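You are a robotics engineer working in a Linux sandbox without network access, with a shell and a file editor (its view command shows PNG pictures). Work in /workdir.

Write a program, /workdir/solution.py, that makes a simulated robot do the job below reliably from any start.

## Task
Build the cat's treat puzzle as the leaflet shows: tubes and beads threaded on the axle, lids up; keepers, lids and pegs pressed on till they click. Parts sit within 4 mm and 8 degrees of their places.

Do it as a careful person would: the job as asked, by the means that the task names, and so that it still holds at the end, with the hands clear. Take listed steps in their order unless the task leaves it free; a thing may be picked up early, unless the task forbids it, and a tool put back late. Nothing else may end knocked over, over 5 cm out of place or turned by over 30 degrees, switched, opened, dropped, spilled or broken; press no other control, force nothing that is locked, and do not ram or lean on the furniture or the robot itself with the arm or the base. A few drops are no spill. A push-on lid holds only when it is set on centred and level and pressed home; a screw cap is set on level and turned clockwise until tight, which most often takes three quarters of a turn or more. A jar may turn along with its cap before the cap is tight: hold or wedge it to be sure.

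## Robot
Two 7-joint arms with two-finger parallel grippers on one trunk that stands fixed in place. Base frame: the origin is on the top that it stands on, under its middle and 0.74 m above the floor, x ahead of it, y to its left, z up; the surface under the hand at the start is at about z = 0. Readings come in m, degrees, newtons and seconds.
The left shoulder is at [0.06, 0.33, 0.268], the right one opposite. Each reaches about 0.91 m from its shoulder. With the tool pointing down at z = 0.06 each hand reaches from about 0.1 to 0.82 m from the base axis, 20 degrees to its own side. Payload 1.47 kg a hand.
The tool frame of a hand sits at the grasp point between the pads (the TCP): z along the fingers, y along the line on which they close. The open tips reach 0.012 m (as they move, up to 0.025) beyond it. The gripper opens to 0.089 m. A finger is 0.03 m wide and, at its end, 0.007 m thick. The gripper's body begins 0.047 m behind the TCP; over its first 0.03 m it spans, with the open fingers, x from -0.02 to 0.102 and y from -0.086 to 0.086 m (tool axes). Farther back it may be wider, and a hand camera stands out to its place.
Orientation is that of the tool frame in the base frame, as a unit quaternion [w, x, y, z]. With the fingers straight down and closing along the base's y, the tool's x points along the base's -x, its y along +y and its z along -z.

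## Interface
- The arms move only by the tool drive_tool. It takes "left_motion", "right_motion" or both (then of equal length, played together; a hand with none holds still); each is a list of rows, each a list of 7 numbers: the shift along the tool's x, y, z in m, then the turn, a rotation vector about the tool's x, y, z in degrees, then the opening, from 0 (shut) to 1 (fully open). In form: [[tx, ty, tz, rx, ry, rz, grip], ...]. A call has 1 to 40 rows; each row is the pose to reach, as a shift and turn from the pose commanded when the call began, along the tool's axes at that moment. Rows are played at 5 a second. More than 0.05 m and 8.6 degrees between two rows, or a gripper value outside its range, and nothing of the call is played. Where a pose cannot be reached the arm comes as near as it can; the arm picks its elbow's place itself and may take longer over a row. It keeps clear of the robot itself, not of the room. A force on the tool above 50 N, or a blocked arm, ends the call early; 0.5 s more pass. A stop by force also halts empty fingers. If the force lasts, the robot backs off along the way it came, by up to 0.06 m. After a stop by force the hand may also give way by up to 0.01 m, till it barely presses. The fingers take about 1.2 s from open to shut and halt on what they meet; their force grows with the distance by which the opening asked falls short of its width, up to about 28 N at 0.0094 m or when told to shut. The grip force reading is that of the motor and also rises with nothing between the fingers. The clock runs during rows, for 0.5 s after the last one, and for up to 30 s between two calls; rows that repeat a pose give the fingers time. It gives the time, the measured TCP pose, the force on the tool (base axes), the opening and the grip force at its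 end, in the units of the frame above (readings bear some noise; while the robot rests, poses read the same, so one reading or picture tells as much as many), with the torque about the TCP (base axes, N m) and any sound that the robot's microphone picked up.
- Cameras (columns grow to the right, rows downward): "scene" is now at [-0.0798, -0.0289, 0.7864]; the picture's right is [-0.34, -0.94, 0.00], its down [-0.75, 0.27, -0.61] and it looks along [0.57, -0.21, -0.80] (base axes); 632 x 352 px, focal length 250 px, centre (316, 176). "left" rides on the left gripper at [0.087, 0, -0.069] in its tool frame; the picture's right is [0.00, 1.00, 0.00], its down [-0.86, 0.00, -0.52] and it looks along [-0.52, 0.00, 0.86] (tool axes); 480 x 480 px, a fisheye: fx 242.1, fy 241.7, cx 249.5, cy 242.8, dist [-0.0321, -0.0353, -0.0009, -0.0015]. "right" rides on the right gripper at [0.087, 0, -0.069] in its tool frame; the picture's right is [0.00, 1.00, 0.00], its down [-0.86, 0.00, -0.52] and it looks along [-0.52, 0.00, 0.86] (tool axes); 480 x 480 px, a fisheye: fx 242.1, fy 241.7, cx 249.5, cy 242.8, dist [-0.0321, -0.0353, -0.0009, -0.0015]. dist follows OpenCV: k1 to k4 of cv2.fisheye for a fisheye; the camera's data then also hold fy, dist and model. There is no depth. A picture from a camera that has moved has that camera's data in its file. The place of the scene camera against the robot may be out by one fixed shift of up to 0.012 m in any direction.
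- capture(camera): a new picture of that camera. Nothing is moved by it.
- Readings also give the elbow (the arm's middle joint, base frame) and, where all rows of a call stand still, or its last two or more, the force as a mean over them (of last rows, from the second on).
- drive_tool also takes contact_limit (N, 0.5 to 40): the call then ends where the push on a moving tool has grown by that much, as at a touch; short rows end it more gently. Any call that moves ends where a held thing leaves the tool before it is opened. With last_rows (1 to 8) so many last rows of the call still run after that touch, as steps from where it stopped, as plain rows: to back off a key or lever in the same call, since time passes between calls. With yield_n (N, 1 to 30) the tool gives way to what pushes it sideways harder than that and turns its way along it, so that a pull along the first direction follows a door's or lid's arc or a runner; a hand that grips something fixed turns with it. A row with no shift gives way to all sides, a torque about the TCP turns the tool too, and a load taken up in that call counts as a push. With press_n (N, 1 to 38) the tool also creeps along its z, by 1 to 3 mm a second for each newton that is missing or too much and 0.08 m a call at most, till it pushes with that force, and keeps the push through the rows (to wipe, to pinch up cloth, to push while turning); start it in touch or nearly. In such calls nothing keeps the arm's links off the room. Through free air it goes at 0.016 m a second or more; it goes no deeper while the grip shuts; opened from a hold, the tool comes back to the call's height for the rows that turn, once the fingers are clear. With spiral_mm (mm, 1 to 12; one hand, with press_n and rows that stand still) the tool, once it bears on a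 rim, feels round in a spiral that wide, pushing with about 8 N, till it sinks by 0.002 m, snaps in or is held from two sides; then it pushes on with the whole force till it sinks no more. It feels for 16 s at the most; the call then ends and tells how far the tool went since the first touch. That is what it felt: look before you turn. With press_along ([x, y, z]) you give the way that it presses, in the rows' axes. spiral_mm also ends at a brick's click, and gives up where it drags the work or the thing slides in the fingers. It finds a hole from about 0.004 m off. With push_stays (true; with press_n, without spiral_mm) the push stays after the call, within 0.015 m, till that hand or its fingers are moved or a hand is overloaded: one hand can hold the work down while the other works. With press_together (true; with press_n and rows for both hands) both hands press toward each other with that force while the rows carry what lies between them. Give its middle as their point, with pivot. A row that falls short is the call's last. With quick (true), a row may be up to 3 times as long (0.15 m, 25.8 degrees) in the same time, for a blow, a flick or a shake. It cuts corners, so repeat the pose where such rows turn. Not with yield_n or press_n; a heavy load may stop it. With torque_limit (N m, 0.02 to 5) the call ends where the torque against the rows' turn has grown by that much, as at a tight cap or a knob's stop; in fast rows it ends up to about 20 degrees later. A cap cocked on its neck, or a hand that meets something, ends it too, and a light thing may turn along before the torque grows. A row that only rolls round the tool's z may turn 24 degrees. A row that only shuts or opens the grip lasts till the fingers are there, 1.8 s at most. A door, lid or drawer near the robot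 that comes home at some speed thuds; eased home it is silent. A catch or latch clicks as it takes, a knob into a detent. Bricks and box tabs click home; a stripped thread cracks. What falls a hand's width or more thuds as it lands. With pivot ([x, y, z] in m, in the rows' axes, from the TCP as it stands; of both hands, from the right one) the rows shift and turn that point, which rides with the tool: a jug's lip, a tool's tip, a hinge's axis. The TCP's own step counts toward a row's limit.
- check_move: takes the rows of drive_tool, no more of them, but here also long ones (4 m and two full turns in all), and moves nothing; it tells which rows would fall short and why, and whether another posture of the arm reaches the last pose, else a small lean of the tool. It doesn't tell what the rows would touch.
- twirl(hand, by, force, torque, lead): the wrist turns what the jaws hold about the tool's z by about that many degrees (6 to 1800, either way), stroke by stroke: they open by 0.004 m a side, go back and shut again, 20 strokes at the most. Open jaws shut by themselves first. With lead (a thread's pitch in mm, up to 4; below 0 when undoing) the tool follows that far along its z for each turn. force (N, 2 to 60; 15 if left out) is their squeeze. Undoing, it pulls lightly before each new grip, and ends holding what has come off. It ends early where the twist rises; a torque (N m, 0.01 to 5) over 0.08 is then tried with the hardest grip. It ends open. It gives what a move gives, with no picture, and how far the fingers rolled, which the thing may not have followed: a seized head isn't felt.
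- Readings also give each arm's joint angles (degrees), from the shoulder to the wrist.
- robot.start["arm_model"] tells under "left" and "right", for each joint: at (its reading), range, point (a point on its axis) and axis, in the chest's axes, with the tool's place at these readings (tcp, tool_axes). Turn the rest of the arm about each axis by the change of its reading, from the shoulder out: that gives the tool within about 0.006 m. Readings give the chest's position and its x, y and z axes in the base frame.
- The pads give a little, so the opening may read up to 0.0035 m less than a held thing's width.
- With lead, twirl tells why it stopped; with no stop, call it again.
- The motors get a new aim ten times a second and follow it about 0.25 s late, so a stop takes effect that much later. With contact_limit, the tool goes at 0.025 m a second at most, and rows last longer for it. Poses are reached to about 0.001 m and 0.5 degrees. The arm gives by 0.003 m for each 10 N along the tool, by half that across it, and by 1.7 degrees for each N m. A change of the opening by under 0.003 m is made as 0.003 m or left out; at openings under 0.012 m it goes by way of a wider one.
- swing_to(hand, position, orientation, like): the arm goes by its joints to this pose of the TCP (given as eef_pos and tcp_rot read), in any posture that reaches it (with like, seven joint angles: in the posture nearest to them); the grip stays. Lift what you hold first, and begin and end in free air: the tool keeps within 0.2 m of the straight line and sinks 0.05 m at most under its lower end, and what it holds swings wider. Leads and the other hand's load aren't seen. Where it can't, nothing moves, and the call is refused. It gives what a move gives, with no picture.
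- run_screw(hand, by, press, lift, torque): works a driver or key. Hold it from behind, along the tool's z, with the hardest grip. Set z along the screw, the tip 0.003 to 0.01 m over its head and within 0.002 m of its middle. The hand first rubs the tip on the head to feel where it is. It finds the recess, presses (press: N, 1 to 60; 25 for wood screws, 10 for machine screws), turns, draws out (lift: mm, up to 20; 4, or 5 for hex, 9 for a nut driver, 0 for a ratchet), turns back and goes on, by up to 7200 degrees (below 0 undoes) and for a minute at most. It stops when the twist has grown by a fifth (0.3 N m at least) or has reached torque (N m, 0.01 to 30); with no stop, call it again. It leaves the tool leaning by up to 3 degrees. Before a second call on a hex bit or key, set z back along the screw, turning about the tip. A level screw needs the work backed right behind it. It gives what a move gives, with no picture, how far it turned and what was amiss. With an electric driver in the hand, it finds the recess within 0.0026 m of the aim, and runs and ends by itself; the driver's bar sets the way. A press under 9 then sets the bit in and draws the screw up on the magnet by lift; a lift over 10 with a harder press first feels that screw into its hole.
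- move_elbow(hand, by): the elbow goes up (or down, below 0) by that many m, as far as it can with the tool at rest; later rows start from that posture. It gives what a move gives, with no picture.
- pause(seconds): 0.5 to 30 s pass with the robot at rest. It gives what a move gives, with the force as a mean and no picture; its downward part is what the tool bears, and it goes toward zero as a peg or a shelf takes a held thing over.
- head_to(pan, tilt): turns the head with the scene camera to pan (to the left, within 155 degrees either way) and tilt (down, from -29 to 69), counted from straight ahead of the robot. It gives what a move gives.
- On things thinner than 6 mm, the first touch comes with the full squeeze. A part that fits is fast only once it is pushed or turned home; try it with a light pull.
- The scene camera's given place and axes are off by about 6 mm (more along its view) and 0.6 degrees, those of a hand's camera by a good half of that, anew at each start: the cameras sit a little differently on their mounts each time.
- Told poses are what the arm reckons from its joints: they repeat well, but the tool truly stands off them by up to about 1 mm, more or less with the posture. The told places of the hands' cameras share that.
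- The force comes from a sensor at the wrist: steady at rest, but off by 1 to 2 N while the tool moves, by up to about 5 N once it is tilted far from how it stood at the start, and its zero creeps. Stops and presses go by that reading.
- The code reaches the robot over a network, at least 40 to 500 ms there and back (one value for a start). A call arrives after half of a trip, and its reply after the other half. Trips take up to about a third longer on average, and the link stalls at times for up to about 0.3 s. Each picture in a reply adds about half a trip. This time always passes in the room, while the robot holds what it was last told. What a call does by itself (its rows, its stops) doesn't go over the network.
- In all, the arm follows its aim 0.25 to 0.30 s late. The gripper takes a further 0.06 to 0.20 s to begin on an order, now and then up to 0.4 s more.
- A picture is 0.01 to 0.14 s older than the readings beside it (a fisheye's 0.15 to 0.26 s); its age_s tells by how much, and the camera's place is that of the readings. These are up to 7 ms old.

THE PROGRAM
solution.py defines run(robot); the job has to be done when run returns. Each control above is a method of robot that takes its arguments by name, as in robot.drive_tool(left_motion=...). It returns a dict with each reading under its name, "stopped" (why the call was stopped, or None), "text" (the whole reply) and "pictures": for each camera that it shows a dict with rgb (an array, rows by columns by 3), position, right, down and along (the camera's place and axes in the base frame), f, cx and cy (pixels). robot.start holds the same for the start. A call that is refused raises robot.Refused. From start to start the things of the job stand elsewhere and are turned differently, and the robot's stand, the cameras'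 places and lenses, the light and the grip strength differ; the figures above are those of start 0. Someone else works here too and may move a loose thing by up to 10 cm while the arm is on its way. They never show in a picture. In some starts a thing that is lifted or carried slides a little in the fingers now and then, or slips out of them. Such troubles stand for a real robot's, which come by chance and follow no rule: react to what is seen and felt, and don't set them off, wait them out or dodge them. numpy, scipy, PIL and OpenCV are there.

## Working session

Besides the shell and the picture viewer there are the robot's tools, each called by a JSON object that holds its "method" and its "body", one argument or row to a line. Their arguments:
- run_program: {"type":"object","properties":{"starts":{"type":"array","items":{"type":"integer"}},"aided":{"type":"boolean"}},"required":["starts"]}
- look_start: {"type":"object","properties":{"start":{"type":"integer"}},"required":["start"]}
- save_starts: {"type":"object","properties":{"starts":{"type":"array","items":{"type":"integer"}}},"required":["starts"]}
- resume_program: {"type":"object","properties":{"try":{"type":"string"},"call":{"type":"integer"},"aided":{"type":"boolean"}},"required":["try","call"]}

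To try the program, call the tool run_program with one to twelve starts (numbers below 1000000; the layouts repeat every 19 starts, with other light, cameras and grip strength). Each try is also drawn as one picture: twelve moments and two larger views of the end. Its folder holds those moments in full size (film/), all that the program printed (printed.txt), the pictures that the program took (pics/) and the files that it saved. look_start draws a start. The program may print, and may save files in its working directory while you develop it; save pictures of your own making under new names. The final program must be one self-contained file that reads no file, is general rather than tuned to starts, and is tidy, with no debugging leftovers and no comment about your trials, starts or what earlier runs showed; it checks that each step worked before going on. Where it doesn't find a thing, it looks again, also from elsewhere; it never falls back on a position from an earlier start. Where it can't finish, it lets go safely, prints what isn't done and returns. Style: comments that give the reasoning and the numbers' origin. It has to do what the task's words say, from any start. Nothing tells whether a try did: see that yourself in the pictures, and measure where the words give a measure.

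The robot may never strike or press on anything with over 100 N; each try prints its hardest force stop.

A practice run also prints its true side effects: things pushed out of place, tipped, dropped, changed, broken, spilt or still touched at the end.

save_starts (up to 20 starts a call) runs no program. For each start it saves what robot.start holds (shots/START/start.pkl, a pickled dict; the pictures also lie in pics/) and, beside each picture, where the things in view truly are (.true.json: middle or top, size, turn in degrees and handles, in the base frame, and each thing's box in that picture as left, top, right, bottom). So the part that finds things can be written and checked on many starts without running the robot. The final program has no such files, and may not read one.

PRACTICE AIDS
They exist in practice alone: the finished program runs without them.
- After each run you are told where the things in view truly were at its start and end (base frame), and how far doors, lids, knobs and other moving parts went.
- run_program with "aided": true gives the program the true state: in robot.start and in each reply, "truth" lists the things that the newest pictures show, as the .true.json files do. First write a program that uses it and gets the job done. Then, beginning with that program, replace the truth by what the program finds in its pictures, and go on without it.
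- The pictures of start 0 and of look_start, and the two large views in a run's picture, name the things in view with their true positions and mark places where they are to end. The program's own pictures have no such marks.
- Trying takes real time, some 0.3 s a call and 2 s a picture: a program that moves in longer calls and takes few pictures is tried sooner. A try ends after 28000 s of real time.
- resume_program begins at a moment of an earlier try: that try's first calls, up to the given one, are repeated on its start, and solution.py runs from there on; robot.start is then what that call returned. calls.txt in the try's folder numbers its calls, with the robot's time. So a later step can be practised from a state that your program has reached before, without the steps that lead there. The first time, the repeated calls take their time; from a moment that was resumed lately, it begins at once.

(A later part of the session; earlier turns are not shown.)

```bash
cd /workdir/dev; sed -n 1,340p job.py
```

```text
# ---------------------------------------------------------------- the job

# Places on the base (mm), by the leaflet. The base's x runs along the axle, from the orange tube to the purple one.
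SOCKET, AXLE_HEIGHT, TUBE_PITCH = np.array([115.5, 50, 15]) * MM, 0.125, 0.076
STUDS = np.array([(-120, -68, 15), (-72, -36, 15), (-24, -68, 15), (24, -36, 15)]) * MM
RING = np.array([100, -52, 15]) * MM
TRAIN = [(PURPLE, 1), (BEAD, 0.5), (GREEN, 0), (BEAD, -0.5), (ORANGE, -1)]
# Where the hands search: the middle of the top, and its right and left thirds with the parts that lie there.
MIDDLE = np.array([0.53, -0.2, PLATE_TOP])
RIGHT_SIDE, RIGHT_KIT = np.array([0.54, -0.56, MAT]), [UPRIGHT] * 2 + [KEEPER] * 2 + [PEG] * 4 + [BEAD] * 2 + [CUP]
LEFT_SIDE, LEFT_KIT = np.array([0.55, 0.13, MAT]), [AXLE, PURPLE, GREEN, ORANGE] + [LID] * 3
# Bare wood that both hands reach, between the left mat and the robot.
BARE = np.array([0.29, 0.18, TOP])
# Distance, yaw and pitch of the views of the base from which each camera's mount is worked out.
CALIBRATION = {"right": [(0.28, 0, -25), (0.25, 90, -15), (0.2, 45, 15), (0.25, -80, -15), (0.18, 0, -20)],
               "left": [(0.28, 0, -20), (0.28, 80, 0), (0.2, 20, -10), (0.27, -100, -31), (0.25, -50, -35)]}
# Offsets in steps for feeling round an opening that was missed: the aim itself, then two rings.
FEEL = np.array([(0, 0)] + [(r * np.cos(a), r * np.sin(a)) for r in (1, 2) for a in np.arange(6 * r) * np.pi / (3 * r)])
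ALONG_X = turn(Y, 90)


class Unfinished(Exception):
    """A step failed at every attempt."""


class Thing:
    """One of the kit's parts. seat is its place on the base once it is there."""

    def __init__(self, part, pose):
        self.part, self.pose, self.known, self.seat = part, pose, False, None
        self.taken_from = None


class Job:
    def __init__(self, robot):
        self.left = Hand(robot, "left", tool((0.42, 0.36, 0.28), 0))
        self.right = Hand(robot, "right", tool((0.48, -0.52, 0.28), 0))
        self.base = Thing(BASE, Pose(MIDDLE))
        self.kit = [Thing(part, Pose(RIGHT_SIDE)) for part in RIGHT_KIT] + [Thing(part, Pose(LEFT_SIDE)) for part in LEFT_KIT]
        self.threaded = []
        self.bench, self.easel_end = None, 0.06
        self.axle = self.loose(AXLE)[0]

    def loose(self, part):
        return [thing for thing in self.kit if thing.part is part and not thing.seat and thing not in self.threaded]

    def placed(self, part):
        return [thing for thing in self.kit if thing.part is part and thing.seat]

    # ------------------------------------------------------------ getting about

    def clutter(self, *without):
        """Points on the known things, and on the leaflet's easel and the basin that stand before the robot."""
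        easel = [(0.36 - 0.46 * z, y, z) for y in np.arange(self.easel_end, -0.5, -0.02) for z in np.arange(0, 0.29, 0.02)]
        basin = [(0.36, y, 0.1) for y in np.arange(-0.76, -0.44, 0.02)]
        return np.vstack([thing.pose * thing.part.skin for thing in [self.base] + self.kit
                          if thing.known and thing not in without] + [easel, basin])

    def workable(self, p):
        return 0.34 < p[0] < 0.82 or 0.18 < p[0] < 0.82 and p[1] > self.easel_end + 0.03

    @staticmethod
    def clearance(solids, poses, points):
        near = [pose.inverse() * points[np.linalg.norm(points - pose.p, axis=1) < 0.28] for pose in poses]
        near = np.vstack(near + [[(1, 1, 1)]])
        return min(solid.distance(near).min() for solid in solids)

    def travel(self, hand, goal, riders=()):
        """Up, across and down. A load stays as low as the things on the way allow, so that it can't fall far."""
        other = self.left if hand is self.right else self.right
        if not other.load and goal is not hand.rest and np.linalg.norm(other.pose.p - other.rest.p) > 0.02:
            self.travel(other, other.rest)
        points = self.clutter(hand.load, *riders)
        shape = hand_shape(max(hand.width, hand.opening)) + CAMERA_AND_WRIST
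        cargo = [(thing.part, hand.pose.inverse() * thing.pose) for thing in (hand.load, *riders) if thing]

        def free(way):
            # Cradles and holders on the mats are under 25 mm high. An empty hand keeps above the tallest part.
            lowest = min([(pose * held * part.skin)[:, 2].min() for pose in way for part, held in cargo] or [way[0].p[2] - 0.15])
            return (lowest > 0.03 and self.clearance(shape, way, points) > 0.015
                    and all(self.clearance(part.solids, [pose * held for pose in way], points) > 0.015 for part, held in cargo)
                    and all(hand.reaches(pose) for pose in way[3::4]))

        def routes():
            for z in np.arange(max(hand.pose.p[2], goal.p[2]), 0.33, 0.012):
                start, end = (hand.nearest(Pose([*pose.p[:2], z], pose.R)) for pose in (hand.pose, goal))
                way = hand.path(start, end, 0.02)
                if len(way) < 2 or free([start] + way):
                    yield start, end
                for aside in (0.05, 0.1, 0.15) if cargo and len(way) > 10 else ():
                    via = way[len(way) // 2].shifted(aside * X)
                    if free([start] + hand.path(start, via, 0.02) + hand.path(via, end, 0.02)):
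                        yield start, via, end
            yield [hand.nearest(Pose([*pose.p[:2], 0.33], pose.R)) for pose in (hand.pose, goal)]
        hand.move(*next(routes()), goal)
        for thing, (_, held) in zip(riders, cargo[1:]):
            thing.pose = hand.pose * held
        hand.raise_elbow()

    def look(self, hand, pose=None):
        if pose:
            self.travel(hand, pose)
        hand.calm()
        view = hand.picture()
        view.screens += [(thing.part.solids, thing.pose, thing.part.patches) for thing in self.kit
                         if thing.known and np.linalg.norm((thing.pose.p - view.eye.p)[:2]) < 0.25]
        return view

    def overlook(self, hand, at, distance):
        at = np.array([max(at[0], 0.4 if at[1] < self.easel_end + 0.08 else 0.28), at[1], at[2]])
        x, y, _ = at - hand.shoulder
        return self.look(hand, hand.nearest(looking(at, distance, np.degrees(np.arctan2(y, x)))))

    # ------------------------------------------------------------ finding things

    def seek_base(self, views):
        """Its outline can't tell which way round it stands; its sockets are on the side of the robot."""
        shapes = [standing((0, 0, TOP), yaw) for yaw in range(0, 180, 6)]
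        fits = [refine(BASE.patches, views, guess, (20, 20, 0, 0, 0, 8), reaches=(12, 5, 2))
                for guess in search(BASE.patches[0], views, self.base.pose.p, 0.2, shapes, 2)]
        pose, match = max(fits, key=lambda fitted: fitted[1], default=(None, 0))
        if match < 0.4:
            raise Mishap("the base is not to be seen")
        self.put_base(pose)

    def put_base(self, pose):
        self.base.pose, self.base.known = standing([*pose.p[:2], TOP], pose.yaw), True
        for thing in self.kit:
            if thing.seat:
                thing.pose = self.base.pose * thing.seat

    def check_base(self, hand, view):
        """Bring the base's place up to date. Returns how far it has moved."""
        before = self.base.pose
        pose, match = refine(BASE.patches, [view], before, (5, 5, 0, 0, 0, 3))
        if match > 0.55:
            self.put_base(pose)
        else:
            self.seek_base([self.overlook(hand, before.p, 0.36)])
            return np.inf
        return np.linalg.norm(self.base.pose * SOCKET - before * SOCKET)

    def calibrate(self, hand):
        """The camera sits some 4 mm and 0.4 degrees off its told place; only the true one makes all views agree."""
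        self.seek_base([self.overlook(hand, self.base.pose.p, 0.34)])
        at = self.base.pose.p + PLATE_TOP * Z + (0.05 * Y if hand is self.left else 0)
        views = [self.look(hand, hand.nearest(looking(at, *sight))) for sight in CALIBRATION[hand.side]]

        def arrange(u):
            hand.mount[:] = u[:6] * np.repeat([0.004, 0.007], 3)
            pose = self.base.pose.nudged(np.r_[u[6:9] * (0.01, 0.01, 0.001), 0, 0, u[9] * 0.05])
            return [(BASE.patches[0], view, pose) for view in views] + [(OPEN_FINGERS, view, view.hand) for view in views]
        u, _ = fit(arrange, 10, (14, 8, 4, 2))
        pose = arrange(u)[0][2]
        if min(refine(BASE.patches, [view], pose, (0.1, 0, 0, 0, 0, 0), reaches=(2,))[1] for view in views) < 0.5:
            hand.mount[:] = 0
            raise Mishap("the views of the base don't agree")
        self.put_base(pose)

    def survey(self, hand, around, things):
        """Find the things in pairs of views from above, and from other sides as long as one is missing."""
        for way, distance in ((Y, 0.33), (X, 0.33), (X + Y, 0.3), (X - Y, 0.38)):
            missing = [thing for thing in things if not thing.known]
            if not missing:
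                return
            views = [self.overlook(hand, around + side * 0.06 * way, distance) for side in (-1, 1)]
            for part in dict.fromkeys(thing.part for thing in missing):
                kind = [thing for thing in self.kit if thing.part is part]
                wanted = [thing for thing in missing if thing.part is part]
                for pose, match in part.find(views, around, 0.22, len(kind) + 3):
                    if wanted and match > 0.7 and self.workable(pose.p) and not any(
                            thing.known and np.linalg.norm((thing.pose.p - pose.p)[:2]) < 0.016 for thing in kind):
                        wanted[0].pose, wanted[0].known = pose, True
                        wanted.pop(0)
        missing = [thing.part.name for thing in things if not thing.known]
        if missing:
            raise Mishap("not found: " + ", ".join(missing))

    def lay_out_bench(self):
        """The line on which the axle is threaded: its tip at the bench's origin, the rest along x. It runs aslant,
        so that the right wrist stays in front of the easel, and leaves room for the last tube at the top's left edge."""
        view = self.overlook(self.left, BARE, 0.36)
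        steps, lanes = np.arange(0, 0.3, 0.002), np.arange(-0.04, 0.041, 0.01)

        def bare(way):
            places = BARE + steps[:, None] * way + lanes[:, None, None] * np.cross(Z, way)
            return np.median(steps[np.argmax(WOOD(view.sample(view.project(places))) < 0.5, axis=1)])
        left, right, ahead = bare(Y), bare(-Y), bare(X)
        if left + right < 0.33 or ahead < 0.05:
            raise Mishap("no room to thread the axle")
        self.bench = standing(BARE + (min(ahead - 0.085, 0.05), left - 0.19, 0), 100)
        self.easel_end = BARE[1] - right + 0.01

    # ------------------------------------------------------------ taking and leaving

    def grasp(self, hand, thing, towards, pitches, leeway):
        """The hand's pose and opening for taking thing: in reach, clear of the rest, its heading near towards."""
        part = thing.part
        yaws = thing.pose.yaw + np.arange(0, 360, part.period) if part.period else towards + np.arange(0, 360, 15)
        yaws = yaws[abs(wrap(yaws - towards)) <= leeway]
        options = sorted((abs(wrap(yaw - towards)) + 4 * abs(pitch - pitches[0]), yaw, pitch) for yaw in yaws for pitch in pitches)
        points, best = self.clutter(thing), None
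        for _, yaw, pitch in options:
            pose = tool(standing(thing.pose.p, yaw) * part.pinch, yaw, pitch)
            pose.p[2] += max(0, part.floor(thing.pose) + 0.0015 - (pose * fingertips(part.width))[:, 2].min())
            if hand.reaches(pose) and hand.reaches(pose.shifted(0.12 * Z)):
                for opening in part.width + np.array([0.018, 0.009]):
                    room = self.clearance(hand_shape(opening) + CAMERA_AND_WRIST,
                                          [pose.shifted(z * Z) for z in (0, 0.02, 0.04, 0.06)], points)
                    if room > 0.003:
                        return pose, opening
                    if not best or room > best[0]:
                        best = room, pose, opening
        return best and best[1:]

    def approach(self, hand, thing, towards, pitches=None, leeway=180):
        """Hover over thing and look, until it is seen where the hand is about to take it. Returns the grasp."""
        part = thing.part
        for _ in range(4):
            if not thing.known:
                self.survey(hand, np.r_[thing.pose.p[:2], MAT], [thing])
            plan = self.grasp(hand, thing, towards, pitches or part.pitches, leeway)
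            if not plan:
                return None
            pose, hand.opening = plan
            top = thing.pose.p[2] + part.height
            view = self.look(hand, pose.shifted((top + 0.03 - (pose * fingertips(part.width))[:, 2].min()) * Z))
            seen, match = part.check(view, thing.pose)
            moved = np.linalg.norm(seen.p - thing.pose.p)
            thing.known = match > 0.55
            if thing.known:
                thing.pose = seen
                if moved < 0.008:
                    return self.grasp(hand, thing, heading(pose), pitches or part.pitches, leeway)[0], view
        raise Mishap(f"the {part.name} is not where it seemed to be")

    def close_on(self, hand, thing, pose):
        part = thing.part
        hand.move(pose.shifted((hand.pose.p[2] - pose.p[2] - 0.015) * Z))
        if hand.touch(pose, step=0.005) > 0.003:
            raise Mishap(f"the fingers met something on the way down to the {part.name}")
        opening = hand.opening
        hand.grip(0)
        if abs(hand.width - part.width) > 0.004:
            hand.grip(opening)
            raise Mishap(f"the fingers didn't close on the {part.name}")
        # The fingers centre the part between them and square up its flat sides.
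        yaw = heading(hand.pose)
        if part in (LID, ORANGE, GREEN, PURPLE):
            yaw += wrap(thing.pose.yaw - yaw, 180)
        held = hand.pose.inverse() * standing(thing.pose.p, yaw)
        hand.load, hand.in_hand = thing, Pose(held.p * (1, 0, 1), held.R)
        thing.taken_from = hand.pose * hand.in_hand

    def take(self, hand, thing, towards, pitches=None, leeway=180):
        """Pick thing up. What the right hand can't reach, the left one brings to the bench first."""
        plan = self.approach(hand, thing, towards, pitches, leeway)
        if not plan and hand is self.right and not self.left.load:
            self.bring(self.left, thing, self.free_spot(thing))
            plan = self.approach(hand, thing, towards, pitches, leeway)
        if not plan:
            raise Mishap(f"the {thing.part.name} is out of reach")
        self.close_on(hand, thing, plan[0])

    def check_load(self, hand, view):
        """A load may slide down in the fingers; believe it where that fits the picture clearly better."""
        load = hand.load
        frame = standing(hand.pose.p, heading(hand.pose))
        fits = [refine(load.part.patches, [view], load.pose.shifted(-drop * Z), (0.3, 0.3, 0.5, 0, 0.5, 0), frame, (3, 2))
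                for drop in np.arange(0, 0.035, 0.002)]
        pose, match = max(fits, key=lambda fitted: fitted[1])
        if match > max(0.5, fits[0][1] + 0.2):
            load.pose, hand.in_hand = pose, hand.pose.inverse() * pose

    def holding(self, hand, pose):
        """The hand's pose that puts its load at pose."""
        return pose * hand.in_hand.inverse()

    def let_go(self, hand, spare=0.018):
        thing, hand.load = hand.load, None
        hand.grip(thing.part.width + spare)
        above = thing.pose * thing.part.skin
        rise = above[:, 2].max() + 0.03 - (hand.pose * fingertips(thing.part.width))[:, 2].min()
        hand.move(hand.pose.shifted(rise * Z), step=0.02)

    def set_down(self, hand, pose):
        goal = self.holding(hand, pose)
        self.travel(hand, goal.shifted(0.04 * Z))
        hand.touch(goal.shifted(-0.004 * Z))
        hand.load.pose = Pose([*hand.load.pose.p[:2], pose.p[2]], pose.R)
        self.let_go(hand)

    def free_spot(self, thing):
        points = self.clutter(thing)
        spots = [self.bench * (x, y, 0) for x in (0.06, 0.09, 0.03, 0.12, 0, -0.03) for y in (0, 0.03)]
        room = [min(np.linalg.norm((points - spot)[:, :2], axis=1).min(), 0.06) for spot in spots]
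        return Pose(spots[np.argmax(room)], self.bench.R)

    def bring(self, hand, thing, pose, pitches=None):
        self.take(hand, thing, pose.yaw, pitches)
        self.set_down(hand, pose)

    # ------------------------------------------------------------ fitting parts to the base

    def carry_over(self, seat, gap, riders=()):
        """Bring the right hand's load to gap above its seat, wherever the base is by then. Returns the hand's goal."""
        hand = self.right
        for _ in range(4):
            self.travel(hand, self.holding(hand, self.base.pose * seat).shifted((gap + 0.03) * Z), riders)
            view = self.look(hand)
            self.check_load(hand, view)
            if self.check_base(hand, view) < 0.005:
                return self.holding(hand, self.base.pose * seat)
        raise Mishap("the base's place stays in doubt")

    def lower(self, goal, gap, snug):
        """Lower the load into a seat whose rim is gap higher; it is in once it gets within snug of goal."""
        hand = self.right
        for offset in FEEL[:7]:
            aim = goal.shifted(np.r_[offset * 0.0018, 0])
            # The arm overshoots by half a millimetre the way it goes, so the last stages all go straight down.
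            hand.move(aim.shifted((gap + 0.02) * Z), step=0.01)
            short = hand.touch(aim.shifted(-0.006 * Z), step=0.0025) - 0.006
            if snug < short < gap - 0.004:
                self.press(9, short)
            if hand.pose.p[2] - goal.p[2] < snug:
                return
            hand.move(hand.pose.shifted((gap + 0.004 - short) * Z), step=0.005)
        raise Mishap(f"the {hand.load.part.name} doesn't go in")

    def press(self, force, depth):
        """Push down until a click, at most with this force and this far. Returns whether it clicked."""
        hand = self.right
        start, idle, clicked = hand.pose, hand.force, False
        inward = unit((hand.shoulder - start.p) * (1, 1, 0))
        for _ in range(18):
            push, sunk = hand.force - idle, start.p[2] - hand.pose.p[2]
            if clicked or push[2] > force or sunk > depth or hand.reply["stopped"] and push[2] > 15:
```

```bash
cd /workdir/dev; sed -n 341,650p job.py
```

```text
                break
            # Under load the arm gives outwards by 0.4 of what it gives upwards; what is left is steered out.
            astray = 0.6 * (start.p - hand.pose.p) + 0.12 * MM * push
            lean = Rotation.from_matrix(start.R @ hand.pose.R.T).as_rotvec(degrees=True)
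            shift = astray * (1, 1, 0) + 0.0022 * (0.35 * inward * (push[2] > 2) - Z)
            clicked = hand.steer(Pose(hand.aim.p + shift, turn(lean, 0.6) @ hand.aim.R)).get("heard") == "snap"
        hand.steer(hand.pose)
        return clicked

    def click_home(self, thing, seat, gap, snug):
        """Set the load on its seat and press it till it clicks: in the grip as far as friction holds, then with shut fingers."""
        hand = self.right
        goal = self.carry_over(seat, gap)
        self.lower(goal, gap, snug)
        clicked = self.press(37, hand.pose.p[2] - goal.p[2] + 0.001)
        self.settle(thing, seat)
        if not clicked:
            hand.grip(0)
            top = tool(thing.pose.p + (thing.part.height + fingertips(0)[0, 2]) * Z, heading(hand.pose))
            hand.move(top.shifted((snug + 0.012) * Z), step=0.01)
            hand.touch(top.shifted(-0.002 * Z), step=0.002)
            clicked = self.press(42, snug + 0.003)
            hand.move(top.shifted(0.04 * Z), step=0.02)
        if not clicked:
            thing.seat = None
            raise Mishap(f"the {thing.part.name} didn't click")

    def settle(self, thing, seat):
        thing.seat, thing.pose = seat, self.base.pose * seat
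        self.let_go(self.right, spare=0.014)

    def confirm(self, thing):
        view = self.look(self.right)
        self.check_base(self.right, view)
        pose, match = thing.part.check(view, thing.pose)
        if match < 0.4 or np.linalg.norm(pose.p - thing.pose.p) > 0.004:
            thing.seat, thing.known = None, False
            raise Mishap(f"the {thing.part.name} doesn't sit in its place")

    def pocket_side(self, thing):
        """+1 if the upright's pocket opens towards its y. Seen from above, the pocket is darker than its back wall."""
        view = self.look(self.right, looking(thing.pose.p + UPRIGHT.height * Z, 0.16, wrap(thing.pose.yaw, 180)))
        pose, match = UPRIGHT.check(view, thing.pose)
        thing.known = match > 0.55
        if not thing.known:
            raise Mishap("the upright is not where it seemed to be")
        thing.pose = pose
        line = np.array([(x, y, 128) for x in range(-3, 4) for y in np.arange(4.5, 8, 0.5)]) * MM
        shade = [darkness(view.sample(view.project(pose * (line * (1, side, 1))))).mean() for side in (1, -1)]
        return 1 if shade[0] > shade[1] else -1

    def fit_upright(self):
        thing = max(self.loose(UPRIGHT), key=lambda thing: thing.pose.p[0])
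        self.survey(self.right, np.r_[thing.pose.p[:2], MAT], [thing])
        thing.pose = standing(thing.pose.p, wrap(thing.pose.yaw, 180))
        # It goes in with its y along the base's x, so one with the pocket towards y belongs at the base's -x end.
        end = -self.pocket_side(thing)
        if any(other.seat.p[0] * end > 0 for other in self.placed(UPRIGHT)):
            end, thing.pose = -end, standing(thing.pose.p, thing.pose.yaw + 180)
        plan = self.approach(self.right, thing, thing.pose.yaw, leeway=90)
        if not plan:
            raise Mishap("the upright is out of reach")
        self.close_on(self.right, thing, plan[0])
        seat = standing(SOCKET * (end, 1, 1), -90)
        self.lower(self.carry_over(seat, 0.026), 0.026, 0.003)
        self.settle(thing, seat)
        self.confirm(thing)

    def fit_keeper(self, end):
        thing = self.loose(KEEPER)[0]
        self.take(self.right, thing, 90)
        self.click_home(thing, standing(SOCKET * (end, 1, 0) + 0.1363 * Z), 0.007, 0.004)

    def fit_lid(self, part):
        thing = min(self.loose(LID), key=lambda thing: np.linalg.norm(thing.pose.p - self.right.shoulder))
        self.take(self.right, thing, 90, pitches=(0,))
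        under = self.placed(part)[0]
        self.click_home(thing, standing(under.seat.p + 0.078 * Z), 0.012, 0.008)

    def fit_peg(self, stud):
        thing = self.loose(PEG)[0]
        self.take(self.right, thing, 0)
        self.click_home(thing, standing(stud, -90), 0.01, 0.0085)

    def fit_cup(self):
        thing = self.loose(CUP)[0]
        self.take(self.right, thing, 0)
        seat = standing(RING, -90)
        self.lower(self.carry_over(seat, 0.007), 0.007, 0.003)
        self.settle(thing, seat)
        self.confirm(thing)

    # ------------------------------------------------------------ threading

    def axle_tip(self):
        """A frame at the axle's free end, x pointing back along it."""
        return self.axle.pose * Pose((0.1175, 0, 0), turn(Z, 180))

    def sight_axle(self, *tubes):
        """Measure the axle, and the tubes that stand at it, from both sides."""
        at = self.axle_tip().p
        views = [self.look(self.right, looking(at + self.bench.R @ (-0.015, side, 0), 0.19, self.bench.yaw)) for side in (0.03, -0.07)]
        for thing in tubes:
            pose, match = refine(thing.part.patches, views, thing.pose, (4, 4, 0, 0, 0, 6), reaches=(9, 4, 2))
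            thing.known = match > 0.5
            thing.pose = pose if thing.known else thing.pose
        pose, match = refine(AXLE.patches, views, self.axle.pose, (4, 4, 1.5, 0, 0.3, 0.5), self.axle_tip(), reaches=(12, 6, 3, 2))
        if match < 0.4:
            raise Mishap("the axle's tip is not to be seen")
        self.axle.pose = pose
        if self.left.load:
            self.left.in_hand = self.left.pose.inverse() * pose

    def present_axle(self):
        """The left hand holds the axle by its last 24 mm, so high that the tubes hang just clear of the top."""
        line = self.bench * Pose(HUB + 0.003 * Z, turn(Y, 0.3)) * Pose((0.1175, 0, 0), turn(Z, 180))
        if not self.left.load:
            self.take(self.left, self.axle, 0, leeway=90)
            self.left.move(self.left.pose.shifted(0.03 * Z), step=0.008)
            self.travel(self.left, self.holding(self.left, line))
        self.sight_axle()
        self.left.move(self.holding(self.left, line), step=0.003)

    def thread(self, thing, bore, length, free):
        """Push the right hand's load on until free of the axle shows behind it. bore: its bore's middle and x axis."""
        hand, tip = self.right, self.axle_tip()
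        way, rise = tip.R[:, 0], tip.R[2, 0]

        def at(depth, offset=(0, 0)):
            """The hand's pose with the load's front this far on."""
            middle = tip * (depth - length / 2, *offset)
            middle[2] = max(tip.p[2] + offset[1] + rise * max(depth - length / 2, 0), bore.p[2] + 0.0003)
            return self.holding(hand, standing(middle, tip.yaw) * bore.inverse())
        self.travel(hand, at(-0.018))
        view = self.look(hand)
        self.check_load(hand, view)
        pose, match = refine(AXLE.patches, [view], self.axle.pose, (1, 1.5, 0, 0, 0, 0), tip, reaches=(6, 3, 2))
        if match > 0.4:
            self.axle.pose = pose
            tip = self.axle_tip()
        hand.move(at(-0.011), step=0.003)
        hand.move(at(-0.004), step=0.003)
        idle = hand.force
        # Pressing and sliding at once would drag the tip along, so each try is a straight peck.
        for offset in FEEL * 0.0018:
            hand.steer(at(-0.003, offset))
            for depth in (0.002, 0.0045, 0.007):
                hand.steer(at(depth, offset))
                blocked = (idle - hand.force) @ way > 3
                if blocked:
                    hand.steer(at(-0.003, offset))
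                    break
            if not blocked:
                break
        else:
            raise Mishap(f"the {thing.part.name} doesn't go on the axle")
        for depth in np.linspace(0.007, length + free, int((length + free) / 0.008) + 1)[1:]:
            push = tip.R.T @ (hand.force - idle)
            if push[0] < -10:
                break
            offset = offset + 0.25 * MM * push[1:]
            hand.steer(at(depth, offset))
        hand.steer(hand.pose)
        self.let_go(hand, spare=0.012)
        self.threaded.append(thing)
        front = (tip.inverse() * (thing.pose * bore.p))[0] + length / 2
        for ahead in self.threaded[-2::-1]:
            size = BEAD.height if ahead.part is BEAD else 0.056
            middle = (tip.inverse() * (ahead.pose * (HUB if size > 0.02 else BEAD.height / 2 * Z)))[0]
            ahead.pose = ahead.pose.shifted(max(0, front + size / 2 - middle) * self.bench.R[:, 0])
            front = max(front + size, middle + size / 2)
        if thing.part is not BEAD:
            thing.pose = standing([*thing.pose.p[:2], TOP], tip.yaw)

    def stand_ready(self, hand, thing):
        """Stand a tube on the bench, in line with the axle and 22 mm short of its tip."""
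        ready = self.bench * Pose((-0.05, 0, 0))
        if not thing.known or np.linalg.norm(thing.pose.p - ready.p) > 0.015:
            self.bring(hand, thing, ready, (0, -15, -30, -40))

    def thread_tube(self, part, free):
        thing = self.loose(part)[0]
        self.stand_ready(self.right, thing)
        self.sight_axle(thing)
        self.take(self.right, thing, self.bench.yaw, (-20,), 90)
        self.right.move(self.right.pose.shifted(0.002 * Z))
        self.thread(thing, Pose(HUB), 0.056, free)

    def thread_bead(self):
        """Taken with the hand leaning by 45 degrees one way and held leaning the other way, its bore lies level."""
        thing = self.loose(BEAD)[0]
        self.sight_axle(self.threaded[-1])
        self.take(self.right, thing, 0)
        self.thread(thing, Pose(BEAD.height / 2 * Z, turn(Z, 180) @ ALONG_X), BEAD.height, 0.026)

    def advance_axle(self):
        """Push the axle 33 mm further through its parts, to make room for the last tube."""
        self.bench = self.bench * Pose((-0.033, 0, 0))
        self.left.move(self.left.pose.shifted(-0.033 * self.bench.R[:, 0]), step=0.003)

    def centre_axle(self):
        """The parts take 206 of the axle's 235 mm: push it through until 14.5 mm stand out at either end."""
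        hand = self.left
        self.sight_axle(self.threaded[-1], self.threaded[2])
        tip = self.axle_tip()
        by = (0.0145 + 0.103 - (tip.inverse() * self.threaded[2].pose.p)[0]) * self.bench.R[:, 0]
        start, hand.load = hand.pose, None
        hand.grip(0.02)
        hand.move(start.shifted(by), step=0.004)
        hand.grip(0)
        hand.move(start, step=0.003)
        self.axle.pose = self.axle.pose.shifted(-by)
        hand.grip(0.03)
        hand.move(start.shifted(0.01 * self.bench.R[:, 0]), start.shifted(0.01 * self.bench.R[:, 0] + 0.1 * Z), step=0.02)
        self.travel(hand, hand.rest)

    def hang_axle(self):
        hand, green = self.right, self.threaded[2]
        riders = [thing for thing in self.threaded if thing is not green] + [self.axle]
        self.sight_axle(*self.threaded[::2])
        green.pose = standing(green.pose.p, self.axle_tip().yaw)
        self.take(hand, green, self.bench.yaw, (0,), 90)
        foot = SOCKET[1] * Y + (AXLE_HEIGHT - 0.0005) * Z - HUB
        off_centre = (green.pose.inverse() * self.axle.pose.p)[0]
        goal = self.carry_over(Pose(foot - off_centre * X), 0.024, riders)
        self.lower(goal, 0.024, 0.004)
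        self.axle.seat = Pose(foot + HUB)
        for thing, (part, place) in zip(self.threaded, TRAIN):
            thing.seat = Pose(foot + place * 0.075 * X)
            if part is BEAD:
                thing.seat = Pose(thing.seat.p + HUB - BEAD.height / 2 * X, ALONG_X)
        self.put_base(self.base.pose)
        self.let_go(hand)
        self.confirm(green)

    def space_tube(self, part, place):
        hand, thing = self.right, self.placed(part)[0]
        view = self.look(hand, looking(thing.pose.p + HUB - 0.06 * self.base.pose.R[:, 1], 0.2, self.base.pose.yaw - 90))
        self.check_base(hand, view)
        pose, match = refine(part.patches, [view], thing.pose, (4, 0.5, 0.5, 3, 0, 0), self.base.pose * Pose(thing.seat.p + HUB))
        thing.seat.p[0] = (self.base.pose.inverse() * (pose * HUB))[0]
        thing.pose = self.base.pose * thing.seat
        by = place * TUBE_PITCH - thing.seat.p[0]
        if abs(by) > 0.0012:
            grasp = tool(thing.pose.p + 0.075 * Z, self.base.pose.yaw)
            hand.opening = 0.058
            self.travel(hand, grasp.shifted(0.06 * Z))
            self.close_on(hand, thing, grasp)
            hand.steer(hand.aim.shifted(by * self.base.pose.R[:, 0]))
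            self.settle(thing, Pose(thing.seat.p + by * X))

    # ------------------------------------------------------------ the leaflet's steps

    def attempt(self, step, *args):
        for _ in range(4):
            try:
                return step(*args)
            except Mishap as mishap:
                print(f"{step.__name__}: {mishap}")
                self.recover()
        raise Unfinished(step.__name__)

    def recover(self):
        hand = self.right
        if hand.load:
            hand.move(hand.pose.shifted(0.04 * Z), step=0.01)
            self.set_down(hand, hand.load.taken_from)

    def build(self):
        self.left.swing(self.left.rest)
        self.right.swing(self.right.rest)
        self.attempt(self.calibrate, self.right)
        self.attempt(self.survey, self.right, RIGHT_SIDE, self.kit[:len(RIGHT_KIT)])
        self.attempt(self.calibrate, self.left)
        self.attempt(self.survey, self.left, LEFT_SIDE, self.kit[len(RIGHT_KIT):])
        self.attempt(self.lay_out_bench)
        for _ in range(2):
            self.attempt(self.fit_upright)
        self.attempt(self.stand_ready, self.left, self.loose(PURPLE)[0])
        self.attempt(self.present_axle)
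        for part in PURPLE, GREEN:
            self.attempt(self.thread_tube, part, 0.045)
            self.attempt(self.thread_bead)
        self.attempt(self.advance_axle)
        self.attempt(self.thread_tube, ORANGE, 0.003)
        self.attempt(self.centre_axle)
        self.attempt(self.hang_axle)
        for part, place in (ORANGE, -1), (PURPLE, 1), (GREEN, 0):
            self.attempt(self.space_tube, part, place)
        for end in (-1, 1):
            self.attempt(self.fit_keeper, end)
        for part in ORANGE, GREEN, PURPLE:
            self.attempt(self.fit_lid, part)
        for stud in STUDS:
            self.attempt(self.fit_peg, stud)
        self.attempt(self.fit_cup)


def run(robot):
    job = Job(robot)
    try:
        job.build()
    except Unfinished as step:
        print("Not done:", step)
    for hand in job.right, job.left:
        if not hand.load:
            job.travel(hand, hand.rest)
```

```bash
cd /workdir/dev; cat dbg.py vis.py ed.py hook.py; ls ../runs | tail -20; ls ../runs/013_start9 | head -50; nproc; free -g
```

```text
import pickle, sys as _sys, traceback as _tb, base64 as _b64, builtins as _bi
np.set_printoptions(precision=1,suppress=True,linewidth=250)
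_log=open('log.txt','w',buffering=1); _S={'calls':0,'pics':0,'t':0,'truth':None,'att':0,'job':None}; _known={}
def log(*a): _bi.print(f"{_S['t']:6.0f} c{_S['calls']}",*a,file=_log)
def print(*a): log('!!',*a); _bi.print(f"{_S['t']:.0f}",*a)
def _who(k=2): return '<'.join(f.name for f in _tb.extract_stack()[::-1] if f.name[0] not in '_<' and f.name not in('attempt','build','run','look','log') and f.filename==_who.__code__.co_filename)[:60]
def _watch(truth):
    if truth: _S['truth']=truth
    for t in truth or []:
        c=np.r_[t['centre'],t['tilt']/1000]; K=_known.setdefault(t['name'],[])
        if not any(np.linalg.norm(c-k)<0.0025 for k in K):
            if _S['pics']>14: log(f"      truth {t['name']} {t['centre']} yaw {t['yaw']} tilt {t['tilt']}")
            K.append(c)
class _Robot:
    def __init__(s,r): s.r=r; s.start=dict(r.start); s.Refused=r.Refused
    def __getattr__(s,n):
        def _call(**k):
            rep=getattr(s.r,n)(**k); _S['calls']+=1; _S['t']=rep.get('time',_S['t'])
            if n in('move_elbow','swing_to'): log('  ',n,k.get('hand'),k.get('by'),np.round(rep[k['hand']+'_joint angles']))
            if rep.get('stopped') or rep.get('heard'): log('   STOP' if rep.get('stopped') else '   HEARD',(rep.get('stopped') or '')[:70],rep.get('heard'),_who())
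            return rep
        return _call
def _picture(h):
    r=h.robot.capture(camera=h.side); pic=r['pictures'][h.side]; _S['pics']+=1; j=_S['job']; label=_who()
    pickle.dump({'pic':pic,'truth':r.get('truth'),'side':h.side,'mount':h.mount.copy(),'label':label,'state':{'p':h.pose.p,'R':h.pose.R,'w':h.width},
       'things':[(t.part.name,t.pose.p,t.pose.R,t.known) for t in [j.base]+j.kit]},open(f"v{_S['pics']:03d}.pkl",'wb'))
    log(f"  pic {_S['pics']} {h.side[0]} {label}"); _watch(r.get('truth'))
    v=View(pic,h.pose,h.mount); v.screens.append((hand_shape(h.width),h.pose,[OPEN_FINGERS])); return v
Hand.picture=_picture
_KEY={'upright':'upright','keeper':'axle keeper','lid':'tube lid','peg':'maze peg','bead':'spacer bead','cup':'paw cup','axle':'axle','base':'cat puzzle base','green tube':'green treat tube','orange tube':'orange treat tube','purple tube':'purple treat tube'}
def _err(part,pose):
    T=[t for t in _S['truth'] or [] if t['name']==_KEY[part.name]]
    if not T: return ''
    c=pose*((0,0,0) if part is AXLE else (0,0,part.height/2)); t=min(T,key=lambda t:np.linalg.norm(t['centre']-c))
    return (f"true z {t['foot_top_z']} " if part is AXLE else '')+'vs truth '+str(np.r_[(c-t['centre'])*1000,wrap(pose.yaw-t['yaw']+(90 if part is UPRIGHT else 0),180) if part.period else 0])
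_PARTS=[BASE,UPRIGHT,KEEPER,LID,PEG,BEAD,CUP,ORANGE,GREEN,PURPLE,AXLE]
_refine=refine
def refine(patches,views,pose,*a,**k):
    q,m=_refine(patches,views,pose,*a,**k); f=_sys._getframe(1).f_code.co_name
    if f not in('find','<listcomp>','<genexpr>','check_load','calibrate'):
        part=[p for p in _PARTS if p.patches is patches]
        if part:
            part=part[0]; log('    fit',f,part.name,'d',(q.p-pose.p)*1000,Rotation.from_matrix(q.R@pose.R.T).as_rotvec(degrees=True),f'm {m:.2f}',_err(part,q),*(['tip',q*(.1175,0,0)*1000] if part is AXLE else []))
    return q,m
def _wrap(cls,name,after):
    f=getattr(cls,name)
    def _g(s,*a,**k):
        r=f(s,*a,**k); after(s,r,*a); return r
    _g.__name__=name; setattr(cls,name,_g)
_wrap(Rod,'check',lambda s,r,*a:log('    rod',f'm {r[1]:.2f}',_err(AXLE,r[0])))
_wrap(Hand,'steer',lambda s,r,*a:log('     steer',s.pose.p*1000,'lag',(s.aim.p-s.pose.p)*1000,'F',s.force,'M',np.array(r[s.side+'_moment'])*10,*(['FL',np.array(r['left_wrist_force'])] if _S['job'].left.load else [])))
_wrap(Hand,'touch',lambda s,r,*a:log(f'    touch {_who()[:22]} short {r*1000:.1f}',s.pose.p*1000,'F',s.force))
_wrap(Hand,'grip',lambda s,r,*a:log(f'    grip {a[0]:.3f} w {s.width}','F',s.force,'J',np.round(s.reply[s.side+'_joint angles']).astype(int)))
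_wrap(Job,'calibrate',lambda s,r,h:log(' CAL',h.side,h.mount*1000,_err(BASE,s.base.pose)))
_wrap(Job,'lay_out_bench',lambda s,r:log(' BENCH',s.bench.p*1000,s.easel_end))
_wrap(Job,'pocket_side',lambda s,r,t:log(' pocket',r,t.pose.yaw))
def _load(s,h,v):
    before=h.load.pose; _check_load(s,h,v); q,m=_refine(h.load.part.patches,[v],h.load.pose,(0.5,1.5,4,0,1,0),standing(h.pose.p,heading(h.pose)))
    log('    load',h.load.part.name,'slid',(h.load.pose.p-before.p)*1000,'refit',(q.p-h.load.pose.p)*1000,f'm {m:.2f}',_err(h.load.part,h.load.pose))
_check_load=Job.check_load; Job.check_load=_load
def _found(s,r,views,around,radius,count): log('    find',s.name,*[f'{m:.2f} {_err(s,p).split('truth')[-1] or p.p*1000}' for p,m in r if m>0.4])
_wrap(Part,'find',_found); _wrap(Rod,'find',_found)
def _state(j):
    P=lambda p:p and (p.p.tolist(),p.R.tolist())
    return {'att':_S['att'],'things':[(P(t.pose),t.known,P(t.seat)) for t in [j.base]+j.kit],'threaded':[j.kit.index(t) for t in j.threaded],'bench':P(j.bench),'easel':float(j.easel_end),
      'hands':[(h.mount.tolist(),h.load and j.kit.index(h.load),P(h.in_hand),float(h.opening),h.load is not None) for h in(j.left,j.right)],'start':{k:j.left.robot.start[k] for k in('arm_model','chest position')}}
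def _restore(j,d):
    P=lambda p:p and Pose(*p)
    for t,(p,k,s) in zip([j.base]+j.kit,d['things']): t.pose,t.known,t.seat=P(p),k,P(s)
    j.threaded=[j.kit[i] for i in d['threaded']]; j.bench=P(d['bench']); j.easel_end=d['easel']
    for h,(m,l,ih,o,has) in zip((j.left,j.right),d['hands']): h.mount[:]=m; h.load=j.kit[l] if has else None; h.in_hand=P(ih); h.opening=o
_attempt=Job.attempt
def _att(j,step,*a):
    _S['att']+=1
    if RESUME and _S['att']<RESUME['att']: return
    if RESUME and _S['att']==RESUME['att']: _restore(j,RESUME); Hand.swing=_swing
    if _S['att']==HOOK_AT: hook(j)
    if _S['att']==STOP_AT: raise Unfinished('stop')
    log('STEP',_S['att'],step.__name__,*[getattr(x,'name',getattr(x,'side','')) for x in a]); pickle.dump(_state(j),open(f"ck{_S['att']:02d}_c{_S['calls']}.pkl",'wb'))
    return _attempt(j,step,*a)
Job.attempt=_att
_init=Job.__init__; _swing=Hand.swing
def _jinit(j,robot): _S['job']=j; _init(j,robot)
Job.__init__=_jinit
_run=run
def run(robot):
    r=_Robot(robot)
    if RESUME: r.start.update(RESUME['start']); Hand.swing=lambda *a:None; _S['pics']=300
    try: _run(r)
    except Exception: print(_tb.format_exc()[-900:])
    print('end',_S['calls'],'calls',_S['pics'],'pics')
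RESUME=None; HOOK_AT=STOP_AT=0
import pickle,time,glob,json
exec(open('/workdir/dev/core.py').read()); exec(open('/workdir/dev/parts.py').read()); exec(open('/workdir/dev/motion.py').read())
np.set_printoptions(precision=4,suppress=True,linewidth=170)
def load(p,cal=None):
    d=pickle.load(open(p,'rb')); v=View(d['pic'],Pose(d['state']['p'],d['state']['R']),np.zeros(6) if cal is None else cal); v.state=d.get('state'); v.truth=d.get('truth'); v.d=d
    if v.state: v.hand=Pose(v.state['p'],v.state['R']); v.screens=[(hand_shape(v.state["w"]),v.hand,[OPEN_FINGERS])]
    return v
def plane(s,o,ex,ey,w,h,res):
    a,b=np.meshgrid(np.arange(-w/2,w/2,res),np.arange(-h/2,h/2,res))
    uv=s.project(np.array(o)+a[...,None]*np.array(ex)+b[...,None]*np.array(ey)).astype(np.float32)
    return cv2.remap(s.rgb,uv[...,0],uv[...,1],cv2.INTER_CUBIC).clip(0,255).astype(np.uint8)
def grid(im,w,h,res,step=0.005):
    im=im[:,:,::-1].copy(); o=im.copy()
    for k in range(-int(w/2/step),int(w/2/step)+1):
        x=int(round((k*step+w/2)/res)); cv2.line(o,(x,0),(x,im.shape[0]),(255,255,0) if k else (0,0,255),1)
        if k%2==0:
            for q in(im,o): cv2.putText(q,str(int(round(k*step*1000))),(x+2,12),0,0.4,(0,0,255),1)
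    for k in range(-int(h/2/step),int(h/2/step)+1):
        y=int(round((k*step+h/2)/res)); cv2.line(o,(0,y),(im.shape[1],y),(255,255,0) if k else (0,0,255),1)
        if k%2==0:
            for q in(im,o): cv2.putText(q,str(int(round(k*step*1000))),(2,y-2),0,0.4,(0,0,255),1)
    return cv2.addWeighted(im,0.7,o,0.3,0)
def tile(ims,cols,out=None):
    H=max(i.shape[0] for i in ims); W=max(i.shape[1] for i in ims)
    ims=[cv2.copyMakeBorder(i,0,H-i.shape[0],0,W-i.shape[1],0) for i in ims]
    while len(ims)%cols: ims.append(ims[0]*0)
    im=np.vstack([np.hstack(ims[i:i+cols]) for i in range(0,len(ims),cols)])
    if out: cv2.imwrite(out,im)
    return im
def overlay(v,items,size=600,edges=3,margin=12,label='',full=False):
    px=np.vstack([p.outline(v,q)[1] for p,q in items]+[np.zeros((0,2))])
    if len(px)==0 or full: px=np.array([[0,0],[479,479]]); margin=0
    lo,hi=px.min(0)-margin,px.max(0)+margin; c=(lo+hi)/2; s=size/max(hi-lo)
    M=np.array([[s,0,size/2-s*c[0]],[0,s,size/2-s*c[1]]])
    im=cv2.warpAffine(v.rgb,M,(size,size),flags=cv2.INTER_CUBIC).clip(0,255).astype(np.uint8)[:,:,::-1].copy()
    T=lambda u:tuple(np.round((u*s+M[:,2])*8).astype(int))
    for p,q in items:
        for u in p.outline(v,q)[1]: cv2.circle(im,T(u),10,(255,0,255),-1,cv2.LINE_AA,3)
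        if edges:
            for u in p.edges(v,q,edges)[1]: cv2.circle(im,T(u),8,(0,255,0),-1,cv2.LINE_AA,3)
    cv2.putText(im,label,(5,18),0,0.5,(0,255,255),2)
    return im
def views(run,label=None,side=None):
    out=[]
    for p in sorted(glob.glob(f'/workdir/runs/{run}/v*.pkl')):
        d=pickle.load(open(p,'rb'))
        if (label is None or d['label'].startswith(label)) and side in (None,d['side']):
            v=load(p,d['mount'].copy()); v.n=int(p[-7:-4]); v.label=d['label']; out.append(v)
    return out
def true(v,name): return [standing([*t['centre'][:2],t['foot_top_z'][0]],t['yaw']) for t in v.truth if name in t['name']]

def tp(t):
    n=t['name']
    if n=='axle': return standing(t['centre'],wrap(t['yaw'],180))
    return standing([*t['centre'][:2],t['foot_top_z'][0]],t['yaw']-(90 if n=='upright' else 0))
KEY={'upright':'upright','keeper':'axle keeper','lid':'tube lid','peg':'maze peg','bead':'spacer bead','cup':'paw cup','axle':'axle','base':'cat puzzle base','green tube':'green treat tube','orange tube':'orange treat tube','purple tube':'purple treat tube'}
def err(truth,part,pose):
    T=[tp(t) for t in truth if t['name']==KEY[part.name]]
    if not T: return None
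    t=min(T,key=lambda t:np.linalg.norm(t.p-pose.p))
    return np.r_[(pose.p-t.p)*1000,wrap(pose.yaw-t.yaw,180) if part.period else 0].round(1)
def recal(run,side='right'):
    V=views(run,None,side); C=[v for v in V if v.label=='calibrate'][-5:]
    base=Pose(*C[-1].d['things'][0][1:3]); mount=np.zeros(6)
    for v in V: v.mount=mount
    def arrange(u):
        mount[:]=u[:6]*np.repeat([0.004,0.007],3)
        pose=base.nudged(np.r_[u[6:9]*(0.01,0.01,0.001),0,0,u[9]*0.05])
        return [(BASE.patches[0],v,pose) for v in C]+[(OPEN_FINGERS,v,v.hand) for v in C]
    arrange(fit(arrange,10,(14,8,4,2))[0]); return V
PARTS={p.name:p for p in [BASE,UPRIGHT,KEEPER,LID,PEG,BEAD,CUP,ORANGE,GREEN,PURPLE,AXLE]}
def things(v,name): return [Pose(p,R) for n,p,R,k in v.d['things'] if n==name]
def screens(v):
    v.screens=v.screens[:1]+[(PARTS[n].solids,Pose(p,R),PARTS[n].patches) for n,p,R,k in v.d['things'][1:] if k and np.linalg.norm((p-v.eye.p)[:2])<0.25]
def sub(f,a,b,n=1):
    s=open('/workdir/dev/'+f).read(); assert s.count(a)>=1,(f,a); open('/workdir/dev/'+f,'w').write(s.replace(a,b) if n==0 else s.replace(a,b,n))
def between(f,a,b,new):
    s=open('/workdir/dev/'+f).read(); i=s.index(a); j=s.index(b,i); open('/workdir/dev/'+f,'w').write(s[:i]+new+s[j:])
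HOOK_AT=6
def hook(j):
    h=j.right
    j.travel(h,tool([0.47,-0.25,0.26],0,45)); j.look(h); h.move(tool([0.40,-0.17,0.22],0,35)); j.look(h); h.move(tool([0.5,-0.3,0.28],0,0))
009_start1
009_start2
009_start3
010_start1
010_start4
010_start7
011_start14
011_start15
011_start18
011_start5
012_start14
012_start15
012_start4
012_start5
012_start6
012_start8
013_start14
013_start15
013_start5
013_start9
calls.txt
ck01_c2.pkl
ck02_c20.pkl
ck03_c32.pkl
ck04_c52.pkl
ck05_c58.pkl
ck06_c61.pkl
ck07_c80.pkl
ck08_c99.pkl
ck09_c110.pkl
ck10_c135.pkl
ck11_c172.pkl
ck12_c201.pkl
ck13_c248.pkl
ck14_c278.pkl
ck15_c279.pkl
ck16_c321.pkl
film
film.png
log.txt
pics
printed.txt
solution.py
v001.pkl
v002.pkl
v003.pkl
v004.pkl
v005.pkl
v006.pkl
v007.pkl
v008.pkl
v009.pkl
v010.pkl
v011.pkl
v012.pkl
v013.pkl
v014.pkl
v015.pkl
v016.pkl
v017.pkl
v018.pkl
v019.pkl
v020.pkl
v021.pkl
v022.pkl
v023.pkl
v024.pkl
v025.pkl
v026.pkl
v027.pkl
2
               total        used        free      shared  buff/cache   available
Mem:               3           0           3           0           0           3
Swap:              0           0           0
```

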